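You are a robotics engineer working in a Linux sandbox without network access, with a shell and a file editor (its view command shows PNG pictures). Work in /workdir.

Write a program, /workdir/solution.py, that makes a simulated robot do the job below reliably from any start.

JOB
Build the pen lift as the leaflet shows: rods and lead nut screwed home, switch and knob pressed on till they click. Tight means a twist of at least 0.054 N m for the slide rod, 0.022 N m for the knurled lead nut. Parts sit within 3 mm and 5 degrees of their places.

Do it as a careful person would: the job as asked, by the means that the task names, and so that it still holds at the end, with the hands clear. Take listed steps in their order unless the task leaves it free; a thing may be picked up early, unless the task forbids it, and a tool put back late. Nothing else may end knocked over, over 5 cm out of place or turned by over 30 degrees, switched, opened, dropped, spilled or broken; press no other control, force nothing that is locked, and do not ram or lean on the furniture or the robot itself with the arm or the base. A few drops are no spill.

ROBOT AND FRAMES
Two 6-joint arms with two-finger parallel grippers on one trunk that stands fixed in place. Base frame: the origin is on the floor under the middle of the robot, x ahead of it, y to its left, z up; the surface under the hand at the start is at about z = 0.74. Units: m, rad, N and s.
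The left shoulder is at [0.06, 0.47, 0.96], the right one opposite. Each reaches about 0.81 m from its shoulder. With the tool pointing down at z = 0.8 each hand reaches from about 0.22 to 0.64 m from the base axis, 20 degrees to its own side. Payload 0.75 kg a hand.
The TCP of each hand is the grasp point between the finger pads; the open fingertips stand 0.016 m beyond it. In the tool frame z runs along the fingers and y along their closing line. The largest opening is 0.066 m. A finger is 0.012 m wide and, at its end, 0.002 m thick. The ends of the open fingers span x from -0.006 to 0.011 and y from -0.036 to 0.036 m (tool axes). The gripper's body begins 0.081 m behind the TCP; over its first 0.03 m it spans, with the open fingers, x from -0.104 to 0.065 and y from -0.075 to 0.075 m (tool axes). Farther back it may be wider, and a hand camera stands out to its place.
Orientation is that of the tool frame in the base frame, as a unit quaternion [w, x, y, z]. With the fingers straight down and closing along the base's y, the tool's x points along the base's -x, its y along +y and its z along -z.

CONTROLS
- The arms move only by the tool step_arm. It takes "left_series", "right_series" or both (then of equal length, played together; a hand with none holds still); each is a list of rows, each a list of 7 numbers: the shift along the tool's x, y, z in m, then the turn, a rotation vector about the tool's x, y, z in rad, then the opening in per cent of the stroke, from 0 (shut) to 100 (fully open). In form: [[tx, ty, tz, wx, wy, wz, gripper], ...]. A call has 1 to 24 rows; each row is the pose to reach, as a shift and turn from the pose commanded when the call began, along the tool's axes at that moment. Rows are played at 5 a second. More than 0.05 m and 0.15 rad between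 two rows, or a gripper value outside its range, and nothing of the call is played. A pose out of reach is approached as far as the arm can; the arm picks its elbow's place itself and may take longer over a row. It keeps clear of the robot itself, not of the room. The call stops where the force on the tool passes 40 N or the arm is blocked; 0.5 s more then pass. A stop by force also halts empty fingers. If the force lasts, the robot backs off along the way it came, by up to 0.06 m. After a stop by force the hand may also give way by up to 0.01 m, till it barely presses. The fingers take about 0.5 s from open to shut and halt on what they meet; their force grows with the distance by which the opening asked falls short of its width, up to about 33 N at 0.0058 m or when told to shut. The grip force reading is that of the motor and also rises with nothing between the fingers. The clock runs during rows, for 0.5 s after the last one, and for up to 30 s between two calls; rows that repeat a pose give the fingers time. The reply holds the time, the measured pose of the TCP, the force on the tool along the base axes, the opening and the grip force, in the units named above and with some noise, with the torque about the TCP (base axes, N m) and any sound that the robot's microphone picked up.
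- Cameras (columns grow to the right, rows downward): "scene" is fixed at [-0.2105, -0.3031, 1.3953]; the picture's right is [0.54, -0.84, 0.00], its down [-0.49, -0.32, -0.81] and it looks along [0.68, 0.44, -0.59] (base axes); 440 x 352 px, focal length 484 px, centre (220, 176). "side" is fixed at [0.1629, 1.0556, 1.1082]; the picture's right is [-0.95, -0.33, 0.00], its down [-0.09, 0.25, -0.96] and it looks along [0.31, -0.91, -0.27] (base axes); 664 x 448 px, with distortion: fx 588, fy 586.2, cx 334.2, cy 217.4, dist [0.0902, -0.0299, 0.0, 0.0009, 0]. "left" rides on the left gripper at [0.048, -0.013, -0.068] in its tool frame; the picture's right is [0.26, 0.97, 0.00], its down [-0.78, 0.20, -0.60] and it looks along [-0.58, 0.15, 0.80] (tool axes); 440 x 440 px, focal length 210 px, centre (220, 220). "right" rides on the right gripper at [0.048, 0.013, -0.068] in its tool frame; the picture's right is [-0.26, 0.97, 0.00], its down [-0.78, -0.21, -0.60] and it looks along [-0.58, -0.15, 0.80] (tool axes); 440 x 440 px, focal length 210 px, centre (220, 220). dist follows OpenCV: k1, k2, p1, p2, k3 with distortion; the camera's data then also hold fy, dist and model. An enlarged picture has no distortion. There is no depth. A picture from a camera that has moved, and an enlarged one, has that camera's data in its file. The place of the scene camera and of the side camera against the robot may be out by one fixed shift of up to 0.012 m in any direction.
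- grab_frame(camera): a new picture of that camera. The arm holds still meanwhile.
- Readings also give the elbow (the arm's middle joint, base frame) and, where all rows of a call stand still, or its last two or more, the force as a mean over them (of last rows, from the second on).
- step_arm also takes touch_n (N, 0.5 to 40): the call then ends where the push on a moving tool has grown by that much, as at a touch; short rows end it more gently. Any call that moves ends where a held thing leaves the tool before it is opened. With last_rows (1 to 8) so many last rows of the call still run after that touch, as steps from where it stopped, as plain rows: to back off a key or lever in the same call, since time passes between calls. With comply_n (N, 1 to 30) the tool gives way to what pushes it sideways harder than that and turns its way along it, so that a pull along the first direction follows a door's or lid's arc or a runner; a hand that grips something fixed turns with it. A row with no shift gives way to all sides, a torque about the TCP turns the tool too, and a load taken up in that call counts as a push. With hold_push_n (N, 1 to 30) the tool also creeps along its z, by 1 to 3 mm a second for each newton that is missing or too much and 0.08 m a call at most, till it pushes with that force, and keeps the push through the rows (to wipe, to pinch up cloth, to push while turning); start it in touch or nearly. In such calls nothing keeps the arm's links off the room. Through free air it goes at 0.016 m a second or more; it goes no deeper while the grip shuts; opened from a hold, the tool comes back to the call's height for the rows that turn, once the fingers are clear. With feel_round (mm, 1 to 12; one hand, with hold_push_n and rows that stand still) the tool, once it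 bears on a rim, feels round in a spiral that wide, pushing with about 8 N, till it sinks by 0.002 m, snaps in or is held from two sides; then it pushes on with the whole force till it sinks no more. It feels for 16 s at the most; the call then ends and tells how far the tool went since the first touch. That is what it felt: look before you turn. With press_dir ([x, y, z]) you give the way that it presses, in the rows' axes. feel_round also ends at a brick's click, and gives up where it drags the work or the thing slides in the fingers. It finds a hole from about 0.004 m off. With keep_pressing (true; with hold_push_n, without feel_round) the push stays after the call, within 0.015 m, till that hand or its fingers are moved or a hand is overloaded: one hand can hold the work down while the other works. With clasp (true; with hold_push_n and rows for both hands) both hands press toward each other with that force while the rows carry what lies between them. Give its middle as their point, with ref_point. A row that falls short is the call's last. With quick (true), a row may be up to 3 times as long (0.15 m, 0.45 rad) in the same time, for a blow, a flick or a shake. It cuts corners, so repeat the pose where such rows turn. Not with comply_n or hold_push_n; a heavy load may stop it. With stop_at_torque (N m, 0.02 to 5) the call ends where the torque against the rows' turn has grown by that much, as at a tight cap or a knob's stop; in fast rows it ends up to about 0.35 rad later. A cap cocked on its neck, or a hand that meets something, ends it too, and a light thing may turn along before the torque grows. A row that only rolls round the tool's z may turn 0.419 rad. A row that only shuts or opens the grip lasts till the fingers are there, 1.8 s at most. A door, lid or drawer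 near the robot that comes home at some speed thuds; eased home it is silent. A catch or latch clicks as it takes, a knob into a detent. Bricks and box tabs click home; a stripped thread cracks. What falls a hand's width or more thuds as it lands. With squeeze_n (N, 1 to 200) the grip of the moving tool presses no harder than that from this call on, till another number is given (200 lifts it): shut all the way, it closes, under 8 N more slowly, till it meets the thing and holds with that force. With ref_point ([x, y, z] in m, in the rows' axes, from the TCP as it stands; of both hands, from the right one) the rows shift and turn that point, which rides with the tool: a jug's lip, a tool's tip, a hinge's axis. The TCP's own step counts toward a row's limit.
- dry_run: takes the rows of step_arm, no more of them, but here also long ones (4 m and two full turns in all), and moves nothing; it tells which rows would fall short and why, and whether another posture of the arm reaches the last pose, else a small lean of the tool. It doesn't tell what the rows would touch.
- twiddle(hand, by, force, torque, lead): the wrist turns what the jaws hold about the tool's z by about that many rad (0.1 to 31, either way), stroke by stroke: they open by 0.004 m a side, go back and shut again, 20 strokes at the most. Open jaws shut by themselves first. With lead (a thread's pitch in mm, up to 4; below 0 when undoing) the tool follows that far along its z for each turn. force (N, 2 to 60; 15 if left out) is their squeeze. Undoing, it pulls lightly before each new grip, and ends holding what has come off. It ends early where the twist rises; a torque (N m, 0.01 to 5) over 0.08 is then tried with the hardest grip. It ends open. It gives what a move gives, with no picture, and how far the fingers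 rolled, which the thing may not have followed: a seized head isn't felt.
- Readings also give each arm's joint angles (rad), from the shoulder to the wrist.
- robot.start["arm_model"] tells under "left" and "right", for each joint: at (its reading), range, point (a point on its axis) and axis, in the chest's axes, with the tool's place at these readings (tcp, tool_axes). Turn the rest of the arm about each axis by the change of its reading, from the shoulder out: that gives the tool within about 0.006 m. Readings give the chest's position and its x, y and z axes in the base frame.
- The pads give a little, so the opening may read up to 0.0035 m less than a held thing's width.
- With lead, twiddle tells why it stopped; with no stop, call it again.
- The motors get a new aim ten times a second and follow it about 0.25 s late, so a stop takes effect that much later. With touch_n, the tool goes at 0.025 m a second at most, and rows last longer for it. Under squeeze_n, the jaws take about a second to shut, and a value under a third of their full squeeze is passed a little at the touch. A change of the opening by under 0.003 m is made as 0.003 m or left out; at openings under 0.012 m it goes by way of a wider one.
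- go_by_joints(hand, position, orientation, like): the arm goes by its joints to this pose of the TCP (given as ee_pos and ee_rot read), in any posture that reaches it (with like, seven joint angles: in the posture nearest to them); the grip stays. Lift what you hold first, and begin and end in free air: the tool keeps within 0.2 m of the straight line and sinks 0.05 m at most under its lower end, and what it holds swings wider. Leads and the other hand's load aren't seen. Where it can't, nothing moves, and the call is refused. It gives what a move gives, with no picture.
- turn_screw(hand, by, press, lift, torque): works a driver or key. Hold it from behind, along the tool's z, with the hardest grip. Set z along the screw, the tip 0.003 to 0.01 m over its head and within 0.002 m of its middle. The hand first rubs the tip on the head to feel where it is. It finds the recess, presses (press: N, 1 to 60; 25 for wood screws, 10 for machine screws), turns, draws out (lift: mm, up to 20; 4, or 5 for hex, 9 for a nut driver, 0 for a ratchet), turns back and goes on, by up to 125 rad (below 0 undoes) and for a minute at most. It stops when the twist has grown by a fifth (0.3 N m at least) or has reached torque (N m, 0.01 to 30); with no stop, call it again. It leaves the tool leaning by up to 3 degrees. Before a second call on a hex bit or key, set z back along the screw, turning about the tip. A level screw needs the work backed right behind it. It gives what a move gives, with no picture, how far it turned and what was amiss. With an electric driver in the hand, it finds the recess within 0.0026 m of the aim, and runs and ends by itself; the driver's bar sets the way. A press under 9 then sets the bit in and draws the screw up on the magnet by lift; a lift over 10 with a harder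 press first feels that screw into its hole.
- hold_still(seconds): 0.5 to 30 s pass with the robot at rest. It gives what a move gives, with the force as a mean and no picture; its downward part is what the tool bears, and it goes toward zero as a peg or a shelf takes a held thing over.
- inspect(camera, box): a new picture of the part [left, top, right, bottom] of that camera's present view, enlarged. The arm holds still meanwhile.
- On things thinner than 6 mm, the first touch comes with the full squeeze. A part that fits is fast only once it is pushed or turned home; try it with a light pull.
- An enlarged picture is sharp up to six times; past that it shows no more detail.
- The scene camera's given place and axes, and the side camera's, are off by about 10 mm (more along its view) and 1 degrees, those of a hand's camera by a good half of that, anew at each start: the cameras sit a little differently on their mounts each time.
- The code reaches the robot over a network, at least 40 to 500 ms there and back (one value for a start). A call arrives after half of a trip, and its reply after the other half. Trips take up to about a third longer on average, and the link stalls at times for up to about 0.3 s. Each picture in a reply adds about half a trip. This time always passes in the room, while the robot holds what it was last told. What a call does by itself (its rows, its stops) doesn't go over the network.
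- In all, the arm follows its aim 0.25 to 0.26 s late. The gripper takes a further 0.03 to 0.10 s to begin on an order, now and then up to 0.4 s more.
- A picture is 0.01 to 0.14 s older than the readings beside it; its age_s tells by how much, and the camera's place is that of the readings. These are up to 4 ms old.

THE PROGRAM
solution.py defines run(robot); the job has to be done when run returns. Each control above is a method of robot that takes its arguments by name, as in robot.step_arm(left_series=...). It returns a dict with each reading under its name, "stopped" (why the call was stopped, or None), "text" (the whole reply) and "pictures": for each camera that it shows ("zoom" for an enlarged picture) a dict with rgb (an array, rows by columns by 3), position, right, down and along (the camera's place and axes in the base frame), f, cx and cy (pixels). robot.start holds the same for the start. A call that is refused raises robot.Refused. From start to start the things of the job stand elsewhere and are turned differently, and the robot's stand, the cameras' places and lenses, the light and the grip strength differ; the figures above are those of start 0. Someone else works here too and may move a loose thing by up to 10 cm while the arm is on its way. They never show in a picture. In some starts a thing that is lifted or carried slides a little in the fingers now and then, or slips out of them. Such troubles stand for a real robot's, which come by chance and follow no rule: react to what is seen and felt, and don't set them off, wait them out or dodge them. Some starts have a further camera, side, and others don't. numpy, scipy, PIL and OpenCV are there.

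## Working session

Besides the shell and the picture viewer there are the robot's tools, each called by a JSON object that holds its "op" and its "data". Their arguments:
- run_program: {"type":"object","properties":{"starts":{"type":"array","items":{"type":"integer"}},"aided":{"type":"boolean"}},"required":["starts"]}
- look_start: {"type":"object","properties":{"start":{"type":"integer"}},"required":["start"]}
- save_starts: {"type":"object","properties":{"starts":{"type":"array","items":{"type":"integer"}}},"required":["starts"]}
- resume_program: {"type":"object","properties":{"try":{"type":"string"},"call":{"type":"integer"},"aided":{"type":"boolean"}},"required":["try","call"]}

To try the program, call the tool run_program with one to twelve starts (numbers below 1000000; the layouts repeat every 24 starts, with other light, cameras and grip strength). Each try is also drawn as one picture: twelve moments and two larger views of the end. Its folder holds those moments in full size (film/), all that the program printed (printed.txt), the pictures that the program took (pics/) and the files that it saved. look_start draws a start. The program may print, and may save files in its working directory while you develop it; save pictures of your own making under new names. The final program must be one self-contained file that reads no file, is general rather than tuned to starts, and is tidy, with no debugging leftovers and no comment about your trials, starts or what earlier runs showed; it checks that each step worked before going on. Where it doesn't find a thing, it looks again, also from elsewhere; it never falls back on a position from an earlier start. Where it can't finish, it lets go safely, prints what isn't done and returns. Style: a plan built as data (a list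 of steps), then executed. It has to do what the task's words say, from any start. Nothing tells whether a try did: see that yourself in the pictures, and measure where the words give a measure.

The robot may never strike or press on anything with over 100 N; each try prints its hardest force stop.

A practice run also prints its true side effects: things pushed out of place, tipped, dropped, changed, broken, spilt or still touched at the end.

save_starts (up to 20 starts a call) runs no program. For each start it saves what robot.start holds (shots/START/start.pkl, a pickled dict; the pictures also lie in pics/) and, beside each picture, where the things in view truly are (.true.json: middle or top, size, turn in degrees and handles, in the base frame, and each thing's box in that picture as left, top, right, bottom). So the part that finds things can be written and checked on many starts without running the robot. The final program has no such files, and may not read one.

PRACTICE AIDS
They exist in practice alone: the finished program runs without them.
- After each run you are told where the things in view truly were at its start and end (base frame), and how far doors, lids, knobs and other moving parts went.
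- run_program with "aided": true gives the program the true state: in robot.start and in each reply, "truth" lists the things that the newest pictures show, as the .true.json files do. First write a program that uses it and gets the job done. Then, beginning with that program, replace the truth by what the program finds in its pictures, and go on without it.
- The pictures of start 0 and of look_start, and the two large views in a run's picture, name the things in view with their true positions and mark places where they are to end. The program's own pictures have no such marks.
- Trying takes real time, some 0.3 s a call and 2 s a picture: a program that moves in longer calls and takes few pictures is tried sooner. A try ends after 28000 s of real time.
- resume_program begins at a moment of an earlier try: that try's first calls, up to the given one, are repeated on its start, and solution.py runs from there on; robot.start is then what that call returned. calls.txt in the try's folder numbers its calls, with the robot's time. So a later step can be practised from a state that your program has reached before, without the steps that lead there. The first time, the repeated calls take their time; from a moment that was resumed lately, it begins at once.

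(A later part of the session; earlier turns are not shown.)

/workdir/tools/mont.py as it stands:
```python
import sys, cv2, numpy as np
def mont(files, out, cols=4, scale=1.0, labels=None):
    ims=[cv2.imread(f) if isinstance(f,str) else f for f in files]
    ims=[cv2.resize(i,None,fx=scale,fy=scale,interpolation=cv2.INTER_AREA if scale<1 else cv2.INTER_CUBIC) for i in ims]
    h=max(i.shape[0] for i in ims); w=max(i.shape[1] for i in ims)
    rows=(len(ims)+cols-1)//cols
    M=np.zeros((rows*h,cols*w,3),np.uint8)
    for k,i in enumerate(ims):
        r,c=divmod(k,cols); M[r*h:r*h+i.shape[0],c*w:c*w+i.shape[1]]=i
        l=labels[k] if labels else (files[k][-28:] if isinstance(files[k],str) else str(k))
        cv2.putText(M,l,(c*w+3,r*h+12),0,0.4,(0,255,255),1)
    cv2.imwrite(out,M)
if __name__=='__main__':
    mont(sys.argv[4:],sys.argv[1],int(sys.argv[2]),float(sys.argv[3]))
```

View /workdir/view/m.png

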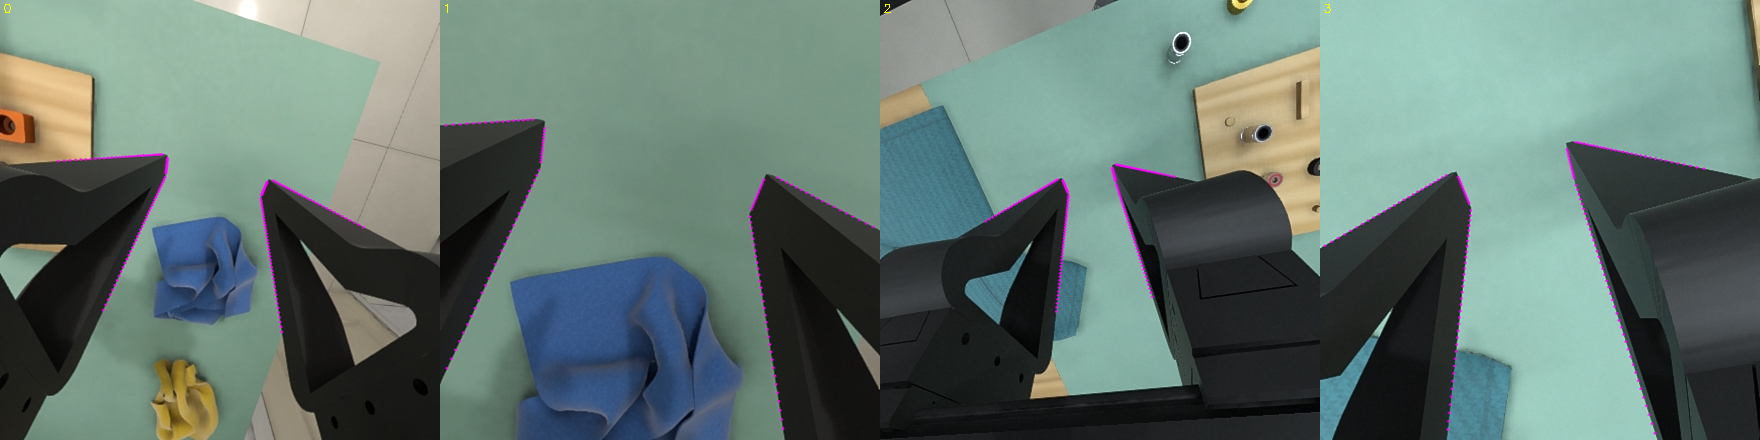

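```bash
cd /workdir && ls . src exp tools runs view && cat src/a_kin.py
```

```text
.:
exp
pics
runs
shots
solution.py
src
start0
tools
view

exp:
e1.py
e2.py
e3.py
raw.py

runs:
003_start0
004_start0
005_start0
005_start13
005_start24
005_start48
006_start0
007_start0
007_start24

src:
a_kin.py
b_fit.py

tools:
dev.py
dimhead.py
dims.py
errl.py
errm.py
fr.py
lay.py
leaf.py
mont.py
proj.py
tag.py

view:
ba.pkl
leaf.png
m.png
import time

import cv2
import numpy as np
from scipy import ndimage
from scipy.optimize import least_squares
from scipy.spatial.transform import Rotation

EX, EY, EZ = np.eye(3)
MM = 0.001


# ---------------------------------------------------------------- geometry

def unit(v):
    return v / np.maximum(np.linalg.norm(v, axis=-1, keepdims=True), 1e-12)


def norm(v):
    return float(np.linalg.norm(v))


def wrap(a, period=2 * np.pi):
    return (a + period / 2) % period - period / 2


def turn(w):
    """Rotation matrix of a rotation vector."""
    return cv2.Rodrigues(np.asarray(w, float))[0]


def turn_vector(R):
    return Rotation.from_matrix(R).as_rotvec()


def nearest_rotation(M):
    return Rotation.from_matrix(M).as_matrix()


def frame(p=(0, 0, 0), R=None):
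    T = np.eye(4)
    T[:3, 3] = p
    if R is not None:
        T[:3, :3] = R
    return T


def inv(T):
    return frame(-T[:3, :3].T @ T[:3, 3], T[:3, :3].T)


def apply(T, points):
    return np.asarray(points, float) @ T[:3, :3].T + T[:3, 3]


def shifted(T, d):
    return frame(T[:3, 3] + d, T[:3, :3])


def angle_between(a, b):
    return float(np.arctan2(norm(np.cross(a, b)), np.dot(a, b)))


def swing(a, b):
    """The smallest rotation that takes direction a to direction b."""
    axis = np.cross(a, b)
    if norm(axis) < 1e-9:
        axis = np.cross(a, EX if abs(a[0]) < 0.9 else EY)
    return turn(unit(axis) * angle_between(a, b))


def blend(A, B, s):
    R = turn(s * turn_vector(B[:3, :3] @ A[:3, :3].T)) @ A[:3, :3]
    return frame(A[:3, 3] + s * (B[:3, 3] - A[:3, 3]), R)


def heading(a):
    return np.array([np.cos(a), np.sin(a), 0.0])


def tool_axes(azimuth, pitch=0.0):
    """Fingers down and the camera on the side `azimuth`; pitch > 0 lifts the camera over the fingers."""
    return turn(EZ * azimuth) @ np.diag([1.0, -1.0, -1.0]) @ turn(EY * pitch)


# ---------------------------------------------------------------- arm kinematics

class Kinematics:
    """A six-joint arm with a spherical wrist, measured from the robot's own arm model."""
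    JOINTS = [0, 1, 3, 4, 5, 6]

    def __init__(self, start, hand):
        model = start["arm_model"][hand]
        at = np.array(model["at"])[self.JOINTS]
        points = np.array(model["point"])[self.JOINTS]
        axes = np.array(model["axis"])[self.JOINTS]
        self.low, self.high = np.array(model["range"])[self.JOINTS].T
        self.side = float(np.sign(axes[0, 2]))
        self.shoulder = points[1] + np.round(start["chest position"], 3)
        upper = points[2] - points[1]
        self.upper = norm(upper)
        self.fore = round(norm(points[4] - points[2]), 3)
        self.hand = norm(np.array(model["tcp"]) - points[4])
        self.crank = np.arctan2(upper @ heading(self.side * at[0]), upper[2]) - at[1]
        tool = frame(self.shoulder - points[1] + model["tcp"], nearest_rotation(np.array(model["tool_axes"]).T))
        self.zero = self.inverse(tool, 1.0, -1.0) - at

    def chain(self, q):
        """The tool's pose, and a point on each joint's axis with that axis."""
        s = self.side
        R1 = turn(EZ * s * q[0])
        R3 = R1 @ turn(EY * (q[1] + q[2]))
        R4 = R3 @ turn(EZ * s * q[3])
        R5 = R4 @ turn(EY * q[4])
        elbow = self.shoulder + R1 @ turn(EY * (q[1] + self.crank))[:, 2] * self.upper
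        wrist = elbow + R3[:, 2] * self.fore
        T = frame(wrist + R5[:, 2] * self.hand, R5 @ turn(EZ * s * q[5]))
        points = np.array([self.shoulder, self.shoulder, elbow, wrist, wrist, wrist])
        axes = np.array([s * EZ, R1[:, 1], R1[:, 1], s * R3[:, 2], R4[:, 1], s * R5[:, 2]])
        return T, points, axes

    def forward(self, q):
        return self.chain(q)[0]

    def jacobian(self, q):
        T, points, axes = self.chain(q)
        return np.vstack([np.cross(axes, T[:3, 3] - points).T, axes.T])

    def inverse(self, T, stretch=0.992, margin=0.03):
        """Joint angles for a tool pose (elbow up, wrist not flipped), or None."""
        d = T[:3, 3] - T[:3, 2] * self.hand - self.shoulder
        reach = norm(d)
        if not 0.16 < reach < stretch * (self.upper + self.fore):
            return None
        yaw = np.arctan2(d[1], d[0])
        bend = np.arccos((reach ** 2 - self.upper ** 2 - self.fore ** 2) / (2 * self.upper * self.fore))
        lean = (np.arctan2(np.hypot(d[0], d[1]), d[2])
                - np.arctan2(self.fore * np.sin(bend), self.upper + self.fore * np.cos(bend)))
        W = (turn(EZ * yaw) @ turn(EY * (lean + bend))).T @ T[:3, :3]
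        q = np.array([self.side * yaw, lean - self.crank, bend + self.crank,
                      self.side * np.arctan2(W[1, 2], W[0, 2]), np.arccos(np.clip(W[2, 2], -1, 1)),
                      self.side * np.arctan2(W[2, 1], -W[2, 0])])
        return q if np.all(q > self.low + margin) and np.all(q < self.high - margin) else None
```

```bash
cd /workdir && cat src/b_fit.py && cat exp/raw.py && cat tools/dev.py && cat tools/lay.py && cat tools/errm.py
```

```text
# ---------------------------------------------------------------- pictures and model fitting

class View:
    """A picture with its lens, the camera's pose and the pixels that the fingers leave free."""

    def __init__(self, picture, pose, free=None):
        self.rgb = np.ascontiguousarray(picture["rgb"])
        self.f = float(picture["f"])
        self.centre = np.array([picture["cx"], picture["cy"]]) - 0.5
        self.size = np.array(self.rgb.shape[1::-1])
        self.pose = pose
        self.free = np.ones(self.rgb.shape[:2], bool) if free is None else free
        self.smooth = cv2.GaussianBlur(self.rgb.astype(np.float32), (0, 0), 0.7)

    def seen_from(self, pose):
        """The same picture, with the camera's pose given in another frame."""
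        other = object.__new__(View)
        other.__dict__.update(self.__dict__, pose=pose)
        return other

    def project(self, points):
        c = apply(inv(self.pose), points)
        return c[..., :2] / np.maximum(c[..., 2:], 1e-3) * self.f + self.centre

    def depth(self, point):
        return (point - self.pose[:3, 3]) @ self.pose[:3, 2]

    def ray(self, uv):
        xy = (np.asarray(uv, float) - self.centre) / self.f
        return np.concatenate([xy, np.ones_like(xy[..., :1])], -1) @ self.pose[:3, :3].T

    def on_level(self, uv, z):
        d = self.ray(uv)
        return self.pose[:3, 3] + d * (z - self.pose[2, 3]) / np.minimum(d[..., 2:], -1e-3)

    def shows(self, uv, border=3):
        inside = np.all((uv > border) & (uv < self.size - 1 - border), axis=-1)
        ij = np.clip(np.round(uv), 0, self.size - 1).astype(int)
        return inside & self.free[ij[..., 1], ij[..., 0]]

    def sample(self, uv, image=None):
        grid = uv.reshape(len(uv), -1, 2).astype(np.float32)
        image = self.smooth if image is None else image
        values = cv2.remap(image, grid, None, cv2.INTER_LINEAR, borderMode=cv2.BORDER_REPLICATE)
        return values.reshape(*uv.shape[:-1], -1)

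    def edges_across(self, uv, normals, reach):
        """Offsets and strengths (0 to 1) of the colour edges along each normal."""
        steps = np.arange(-reach - 2, reach + 3.0)
        line = uv[:, None] + steps[:, None] * normals[:, None]
        sideways = np.array([-2.0, 0.0, 2.0])[:, None] * (normals[:, ::-1] * [1, -1])[:, None]
        colour = self.sample(line[:, :, None] + sideways[:, None]).mean(2)
        g = np.linalg.norm(colour[:, 2:] - colour[:, :-2], axis=2) / 2
        a, b, c = g[:, :-2], g[:, 1:-1], g[:, 2:]
        peak = (b > a) & (b >= c) & self.shows(line[:, 2:-2], 1)
        offsets = steps[2:-2] + np.where(peak, (a - c) / np.minimum(2 * (a - 2 * b + c), -1e-6), 0)
        floor = 3.0 + 0.03 * colour[:, 2:-2].mean(2)
        return offsets, peak * b ** 2 / (b ** 2 + floor ** 2)


class Shape:
    """The edges of a part and the solids that hide them; built in mm, kept in m."""

    def __init__(self, step=2.0):
        self.step = step
        self.points, self.tangents = np.zeros((0, 3)), np.zeros((0, 3))
        self.flank = np.zeros(0)
        self.drums, self.blocks = np.zeros((0, 5)), np.zeros((0, 6))

    def _add(self, points, tangents, flank=0.0):
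        self.points = np.vstack([self.points, points * MM])
        self.tangents = np.vstack([self.tangents, np.broadcast_to(tangents, points.shape)])
        self.flank = np.r_[self.flank, np.full(len(points), flank * MM)]
        return self

    def line(self, a, b, flank=0.0):
        a, b = np.array(a, float), np.array(b, float)
        n = max(1, int(norm(b - a) / self.step + 0.3719))
        return self._add(a + ((np.arange(n) + 0.5) / n)[:, None] * (b - a), unit(b - a), flank)

    def ring(self, r, z, at=(0, 0)):
        a = np.linspace(0, 2 * np.pi, max(20, int(2 * np.pi * r / self.step)), endpoint=False)
        return self._add(np.c_[at[0] + r * np.cos(a), at[1] + r * np.sin(a), z + 0 * a],
                         np.c_[-np.sin(a), np.cos(a), 0 * a])

    def drum(self, r, z0, z1, at=(0, 0), rims=(0, 1)):
        self.drums = np.vstack([self.drums, np.array([*at, r, z0, z1]) * MM])
        for i in rims:
            self.ring(r, (z0, z1)[i], at)
        return self.line([*at, z0], [*at, z1], r).line([*at, z0], [*at, z1], -r)

    def oblong(self, x0, x1, y0, y1, z, corner=0.0):
        for y in (y0, y1):
            self.line([x0 + corner, y, z], [x1 - corner, y, z])
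        for x in (x0, x1):
            self.line([x, y0 + corner, z], [x, y1 - corner, z])
        return self

    def solid(self, x0, x1, y0, y1, z0, z1):
        self.blocks = np.vstack([self.blocks, np.array([x0, y0, z0, x1, y1, z1]) * MM])
        return self

    def block(self, x0, x1, y0, y1, z0, z1, corner=0.0):
        self.oblong(x0, x1, y0, y1, z0, corner).oblong(x0, x1, y0, y1, z1, corner)
        return self.solid(x0, x1, y0, y1, z0, z1)

    def outline_from(self, eye):
        """Edge points as seen from `eye`: those on a drum's axis move out to its flanks."""
        d = eye[:2] - self.points[:, :2]
        distance = np.maximum(np.linalg.norm(d, axis=1), 1e-6)
        u = d / distance[:, None]
        r = np.abs(self.flank)
        c = np.minimum(r / distance, 1.0)
        points = self.points.copy()
        points[:, :2] += (r * c)[:, None] * u + (self.flank * np.sqrt(1 - c * c))[:, None] * u[:, ::-1] * [-1, 1]
        return points, c < 0.9

    def hides(self, eye, points, grow=-0.15 * MM):
        """Which points lie behind or inside the solids, as seen from `eye`."""
        d = points - eye
        d = np.where(np.abs(d) < 1e-9, 1e-9, d)[:, None]
        hidden = np.zeros(len(points), bool)
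        if len(self.blocks):
            t0, t1 = (self.blocks[:, :3] - grow - eye) / d, (self.blocks[:, 3:] + grow - eye) / d
            near, far = np.minimum(t0, t1).max(2), np.maximum(t0, t1).min(2)
            hidden |= np.any((near < far) & (near < 1) & (far > 0), axis=1)
        if len(self.drums):
            o = eye[:2] - self.drums[:, :2]
            a, b = np.sum(d[..., :2] ** 2, 2), np.sum(d[..., :2] * o, 2)
            root = np.sqrt(np.maximum(b * b - a * (np.sum(o * o, 1) - (self.drums[:, 2] + grow) ** 2), 0))
            t0 = (self.drums[:, 3] - grow - eye[2]) / d[..., 2]
            t1 = (self.drums[:, 4] + grow - eye[2]) / d[..., 2]
            near = np.maximum((-b - root) / a, np.minimum(t0, t1))
            far = np.minimum((-b + root) / a, np.maximum(t0, t1))
            hidden |= np.any((near < far) & (near < 1) & (far > 0), axis=1)
        return hidden


class Group:
    """Several shapes that move as one."""

    def __init__(self, members):
        self.members = [(shape, at, inv(at)) for shape, at in members]
        self.points = np.vstack([apply(at, shape.points) for shape, at in members])
        self.tangents = np.vstack([shape.tangents @ at[:3, :3].T for shape, at in members])

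    def outline_from(self, eye):
        parts = [(at, *shape.outline_from(apply(back, eye))) for shape, at, back in self.members]
        return np.vstack([apply(at, p) for at, p, _ in parts]), np.concatenate([keep for _, _, keep in parts])

    def hides(self, eye, points, grow=-0.15 * MM):
        return np.any([shape.hides(apply(back, eye), apply(back, points), grow)
                       for shape, _, back in self.members], axis=0)


def visible_edges(view, shape, pose, screens=()):
    """Indices, places, pixels and picture normals of the edge points that the view shows."""
    eye = view.pose[:3, 3]
    local, keep = shape.outline_from(apply(inv(pose), eye))
    points = apply(pose, local)
    uv = view.project(points)
    index = np.flatnonzero(keep & (view.depth(points) > 0.01) & view.shows(uv))
    index = index[~shape.hides(apply(inv(pose), eye), local[index])]
    for other, at in screens:
        index = index[~other.hides(apply(inv(at), eye), apply(inv(at), points[index]), 0.7 * MM)]
    points, uv = points[index], uv[index]
    along = unit(view.project(points + 1e-4 * shape.tangents[index] @ pose[:3, :3].T) - uv)
    return index, points, uv, along[:, ::-1] * [1, -1]


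def edge_rows(view, points, normals, pivot):
    """How each point moves along its picture normal when the part shifts, or turns about `pivot`."""
    c = apply(inv(view.pose), points)
    g = np.c_[normals, -np.sum(normals * c[:, :2], 1) / c[:, 2]] * (view.f / c[:, 2:])
    g = g @ view.pose[:3, :3].T
    return np.c_[g, np.cross(points - pivot, g)]


def nudged(pose, x, pivot):
    R = turn(x[3:])
    return frame(pivot + x[:3] + R @ (pose[:3, 3] - pivot), R @ pose[:3, :3])


def spread(shift, tilt, yaw=None, height=None):
    """A pose's uncertainty, from mm and degrees."""
    return np.r_[np.array([shift, shift, shift if height is None else height]) * MM,
                 np.radians([tilt, tilt, tilt if yaw is None else yaw])]


class Fit:
    """Pulls a shape's edges onto the edges in some views, from a guess with a known spread."""

    def __init__(self, views, shape, guess, doubt, start=None, reach=2 * MM, screens=(), pivot=None):
        pose = guess if start is None else start
        local = shape.points.mean(0) if pivot is None else pivot
        prior = np.diag(1 / doubt ** 2)
        self.pose, self.support, self.count, self.information = pose, 0.0, 0, np.zeros((6, 6))
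        self.strain = 0.0
        finest = min(max(v.depth(apply(pose, local)), 0.03) / v.f for v in views)
        levels = max(2, int(np.ceil(np.log2(max(reach / finest, 1.0)))) + 2)
        for level in range(levels):
            centre = apply(pose, local)
            off = np.r_[centre - apply(guess, local), turn_vector(pose[:3, :3] @ guess[:3, :3].T)]
            looks = [self._look(v, shape, pose, centre, reach / 2 ** level, screens) for v in views]
            looks = [look for look in looks if look]
            if not looks:
                self.support = 0.0
                return
            x = np.zeros(6)
            for _ in range(4):
                H, g, weights = np.zeros((6, 6)), np.zeros(6), []
                for rows, offsets, strengths, sigma in looks:
                    w = strengths * np.exp(-0.5 * ((offsets - (rows @ x)[:, None]) / sigma) ** 2)
                    best = np.arange(len(w)), w.argmax(1)
                    weighted = rows.T * w[best] / sigma ** 2
                    H += weighted @ rows
                    g += weighted @ offsets[best]
                    weights.append(w[best])
                x = np.linalg.solve(H + prior, g - prior @ off)
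            pose = nudged(pose, x, centre)
        weights = np.concatenate(weights)
        self.pose, self.pivot, self.information = pose, apply(pose, local), H
        self.support, self.count = float(weights.mean()), len(weights)
        self.strain = norm((off + x) / doubt)

    @staticmethod
    def _look(view, shape, pose, centre, reach, screens):
        _, points, uv, normals = visible_edges(view, shape, pose, screens)
        if len(points) < 5:
            return None
        sigma = float(np.clip(reach * view.f / np.median(view.depth(points)), 1.0, 16.0))
        return (edge_rows(view, points, normals, centre), *view.edges_across(uv, normals, int(2 * sigma) + 2), sigma)


class EdgeMap:
    """Edge strength by direction in a shrunken picture, for sliding outlines over it."""
    BINS = 8

    def __init__(self, view, scale, pad):
        self.view, self.scale, self.pad = view, min(scale, 1.0), int(pad * min(scale, 1.0)) + 1
        image = cv2.resize(view.smooth, None, fx=self.scale, fy=self.scale, interpolation=cv2.INTER_AREA)
        gx, gy = cv2.Sobel(image, -1, 1, 0) / 8, cv2.Sobel(image, -1, 0, 1) / 8
        xx, xy, yy = (cv2.transform(p, np.ones((1, 3))) for p in (gx * gx, gx * gy, gy * gy))
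        total = xx + yy + 1e-6
        free = cv2.resize(view.free.astype(np.uint8), total.shape[::-1], interpolation=cv2.INTER_NEAREST)
        strength = total / (total + (4 + 0.04 * image[..., 1]) ** 2)
        self.maps = []
        for a in np.arange(self.BINS) * np.pi / self.BINS:
            c, s = float(np.cos(a)), float(np.sin(a))
            share = (c * c * xx + 2 * c * s * xy + s * s * yy) / total
            layer = np.where(free, strength * share * share * share, np.float32(0.15))
            layer = 0.5 * (layer + cv2.dilate(layer, np.ones((3, 3), np.uint8)))
            self.maps.append(np.pad(layer, self.pad + 1))

    def slide(self, shape, pose, screens=(), most=150):
        """The best score of the shape's outline within the pad, and the pose shifted there."""
        view, side = self.view, 2 * self.pad + 1
        _, points, uv, normals = visible_edges(view, shape, pose, screens)
        if len(uv) < 10:
            return 0.0, pose
        pick = np.linspace(0, len(uv) - 1, min(most, len(uv))).astype(int)
        bins = np.round(np.arctan2(normals[pick, 1], normals[pick, 0]) / np.pi * self.BINS).astype(int) % self.BINS
        total = np.zeros((side, side), np.float32)
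        for (u, v), b in zip(((uv[pick] + 0.5) * self.scale).astype(int) + 1, bins):
            total += self.maps[b][v:v + side, u:u + side]
        _, best, _, where = cv2.minMaxLoc(total)
        middle, eye = points.mean(0), view.pose[:3, 3]
        aim = view.ray(view.project(middle) + (np.array(where) - self.pad) / self.scale)
        return best / len(pick), shifted(pose, eye + unit(aim) * norm(middle - eye) - middle)

import pickle
class Raw:
    def __init__(s, robot, hand):
        s.robot, s.hand = robot, hand; s.k = Kinematics(robot.start, hand)
        s.q = np.array(robot.start[hand+'_joint angles'])[s.k.JOINTS]; s.sync(s.q)
    def rec(s, r, tag):
        LOG.append(dict(tag=tag, hand=s.hand, cmd=s.q.copy(), wall=time.time(), **{k: v for k, v in r.items() if k not in ('truth',)}))
        return r
    def sync(s, q):
        T = s.k.forward(q); x = Rotation.from_matrix(T[:3,:3]).as_quat(); s.q = q
        return s.rec(s.robot.go_by_joints(hand=s.hand, position=T[:3,3].tolist(), orientation=[float(x[3]), *x[:3].tolist()], like=np.insert(q,2,0).tolist()), 'sync')
    def go(s, q, g=100, tag='go', nmin=2):
        n = nmin
        while True:
            qs = [s.q + (q-s.q)*i/n for i in range(n+1)]; Ts = [s.k.forward(x) for x in qs]
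            if all(norm(a[:3,3]-b[:3,3])<0.045 and norm(turn_vector(a[:3,:3].T@b[:3,:3]))<0.125 for a,b in zip(Ts,Ts[1:])): break
            n += 1
        for i in range(0, n, 12):
            rows = [[*(inv(Ts[i])@T)[:3,3].tolist(), *turn_vector((inv(Ts[i])@T)[:3,:3]).tolist(), g] for T in Ts[i+1:i+13]]
            r = s.robot.step_arm(**{s.hand+'_series': rows})
        s.q = q
        return s.rec(r, tag)
LOG=[]
import sys,pickle,glob,json,os
sys.path.insert(0,'/workdir/tools')
for _f in sorted(glob.glob('/workdir/src/*.py')): exec(compile(open(_f).read(),_f,'exec'))
from mont import mont
np.set_printoptions(precision=2,suppress=True,linewidth=200)
def campose(p):
    U,_,V=np.linalg.svd(np.array([p['right'],p['down'],p['along']]).T); return frame(p['position'],U@V)
def pic(r): return list(r['pictures'].values())[0]
def draw(view,items,s=2,screens=()):
    im=cv2.resize(view.rgb[:,:,::-1],None,fx=s,fy=s,interpolation=cv2.INTER_CUBIC)
    cols=[(255,0,255),(0,255,255),(255,255,0),(0,255,0)]
    for k,(sh,T) in enumerate(items):
        _,_,uv,_=visible_edges(view,sh,T,screens)
        for u in uv: cv2.circle(im,tuple((((u+.5)*s-.5)*16).astype(int).tolist()),10 if s<2 else 16,cols[k%4],-1,cv2.LINE_AA,4)
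    return im
def ortho(view,T,x0,x1,y0,y1,z,res):
    X,Y=np.meshgrid(np.arange(x0,x1,res),np.arange(y1,y0,-res))
    uv=view.project(apply(T,np.stack([X,Y,0*X+z],-1)*MM)).astype(np.float32)
    im=cv2.remap(view.rgb[:,:,::-1].copy(),uv,None,cv2.INTER_CUBIC)
    g=10 if res>0.1 else 2
    if res>0.4: g=20
    for x in range(int(np.ceil(x0/g))*g,x1,g):
        for y in range(int(np.ceil(y0/g))*g,y1,g):
            cv2.circle(im,(int((x-x0)/res),int((y1-y)/res)),2 if x%(5*g)==0 and y%(5*g)==0 else 1,(0,0,255) if x==0 or y==0 else (255,255,0),-1)
    return im
import json,glob,pickle,collections
import numpy as np
def truth(s):
    T={}
    for ss in (s,s+24):
      for f in glob.glob(f'/workdir/shots/{ss}/pics/*.true.json'):
        for t in json.load(open(f))['things']:
            T[(t['name'],tuple(np.round(t['centre'],2)))]=t
    return list(T.values())
if __name__=='__main__':
    A=collections.defaultdict(list)
    for s in range(24):
        for t in truth(s): A[t['name']].append((s,t))
    for n,L in A.items():
        c=np.array([t['centre'] for s,t in L])
        print(n,len(L),L[0][1]['size'],c.min(0),c.max(0),'foot',sorted(set(t['foot_top_z'][0] for s,t in L)),'tilt',[(s,t['tilt']) for s,t in L if t['tilt']])
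    for n in ('pen lift base','lead screw motor','pen carriage','top bridge'):
        print(n,[(s,t['centre'][0],t['centre'][1],int(t['yaw'])) for s,t in A[n]])
    for s in range(40):
        st=pickle.load(open(f'/workdir/shots/{s}/start.pkl','rb'))
        print(s,{c:p['f'] for c,p in st['pictures'].items()},end='; ')
exec(open('/workdir/tools/dev.py').read())
M=pickle.load(open('view/ba.pkl','rb'))
def readpose(r,h):
    q=r[h+'_ee_rot']; return frame(r[h+'_ee_pos'],Rotation.from_quat([*q[1:],q[0]]).as_matrix())
X={}
for h in ('left','right'):
    Ts=[inv(readpose(s,h))@campose(s['pictures'][h]) for s in (pickle.load(open('shots/%d/start.pkl'%i,'rb')) for i in range(40))]
    X[h]=frame(np.mean([T[:3,3] for T in Ts],0),Rotation.from_matrix([T[:3,:3] for T in Ts]).mean().as_matrix())
def grav(k,q):
    T,P,A=k.chain(q)
    ms=[(2,0.8,(P[1]+P[2])/2),(3,0.7,(P[2]+P[3])/2),(5,0.7,P[3]+T[:3,2]*0.09),(6,0.1,apply(T,[-0.07,0,-0.11]))]
    return np.array([sum(m*9.81*np.cross(c-P[j],-EZ)@A[j] for n,m,c in ms if j<n) for j in range(6)])
def data(run,h):
    S=[m for m in M if m['run'] in run and m['hand']==h and m['sup']>0.62 and m['n']>150]
    k=Kinematics(S[0]['start'],h)
    for m in S:
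        m['q']=k.inverse(m['cam']@inv(X[h]),1,-1); m['g']=grav(k,m['q']); m['s']=np.sign(m['r']['cmd']-m['prev']['cmd'])
        C=np.linalg.inv(m['H'])*2+np.diag(spread(.15,.03)**2); m['W']=np.linalg.cholesky(np.linalg.inv(C)).T
    return k,S
def err(k,m,dq,he,h):
    T=k.forward(m['q']+dq)@frame(he[:3])@X[h]@frame(R=turn(he[3:]))
    return np.r_[m['true'][:3,3]-T[:3,3],turn_vector(m['true'][:3,:3]@T[:3,:3].T)]
if __name__=='__main__':
  for h in X: print(X[h][:3,3]*1000,turn_vector(X[h][:3,:3]).round(4).tolist())
  for run in (('005_start0','006_start0'),('005_start24',),('005_start48',)):
    for h in ('left','right'):
        k,S=data(run,h)
        for name,n,fn in (('off',6,lambda x,m:x),('off+g',12,lambda x,m:x[:6]+x[6:]*m['g']),('+back',18,lambda x,m:x[:6]+x[6:12]*m['g']+x[12:]*m['s']),('+sin',24,lambda x,m:x[:6]+x[6:12]*m['g']+x[12:18]*np.sin(m['q'])+x[18:]*np.cos(m['q']))):
            o=least_squares(lambda x:np.r_[np.concatenate([m['W']@err(k,m,fn(x[6:],m),x[:6],h) for m in S]),x/0.05],np.zeros(6+n),loss='soft_l1',max_nfev=10)
            E=np.array([err(k,m,fn(o.x[6:],m),o.x[:6],h) for m in S])*1000
            print(run[0],h,len(S),name,'mad',np.median(np.abs(E),0)*1.48,'he',o.x[:6]*1000,'\n      ',(o.x[6:]*1000).round(1).reshape(-1,6).tolist())
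```

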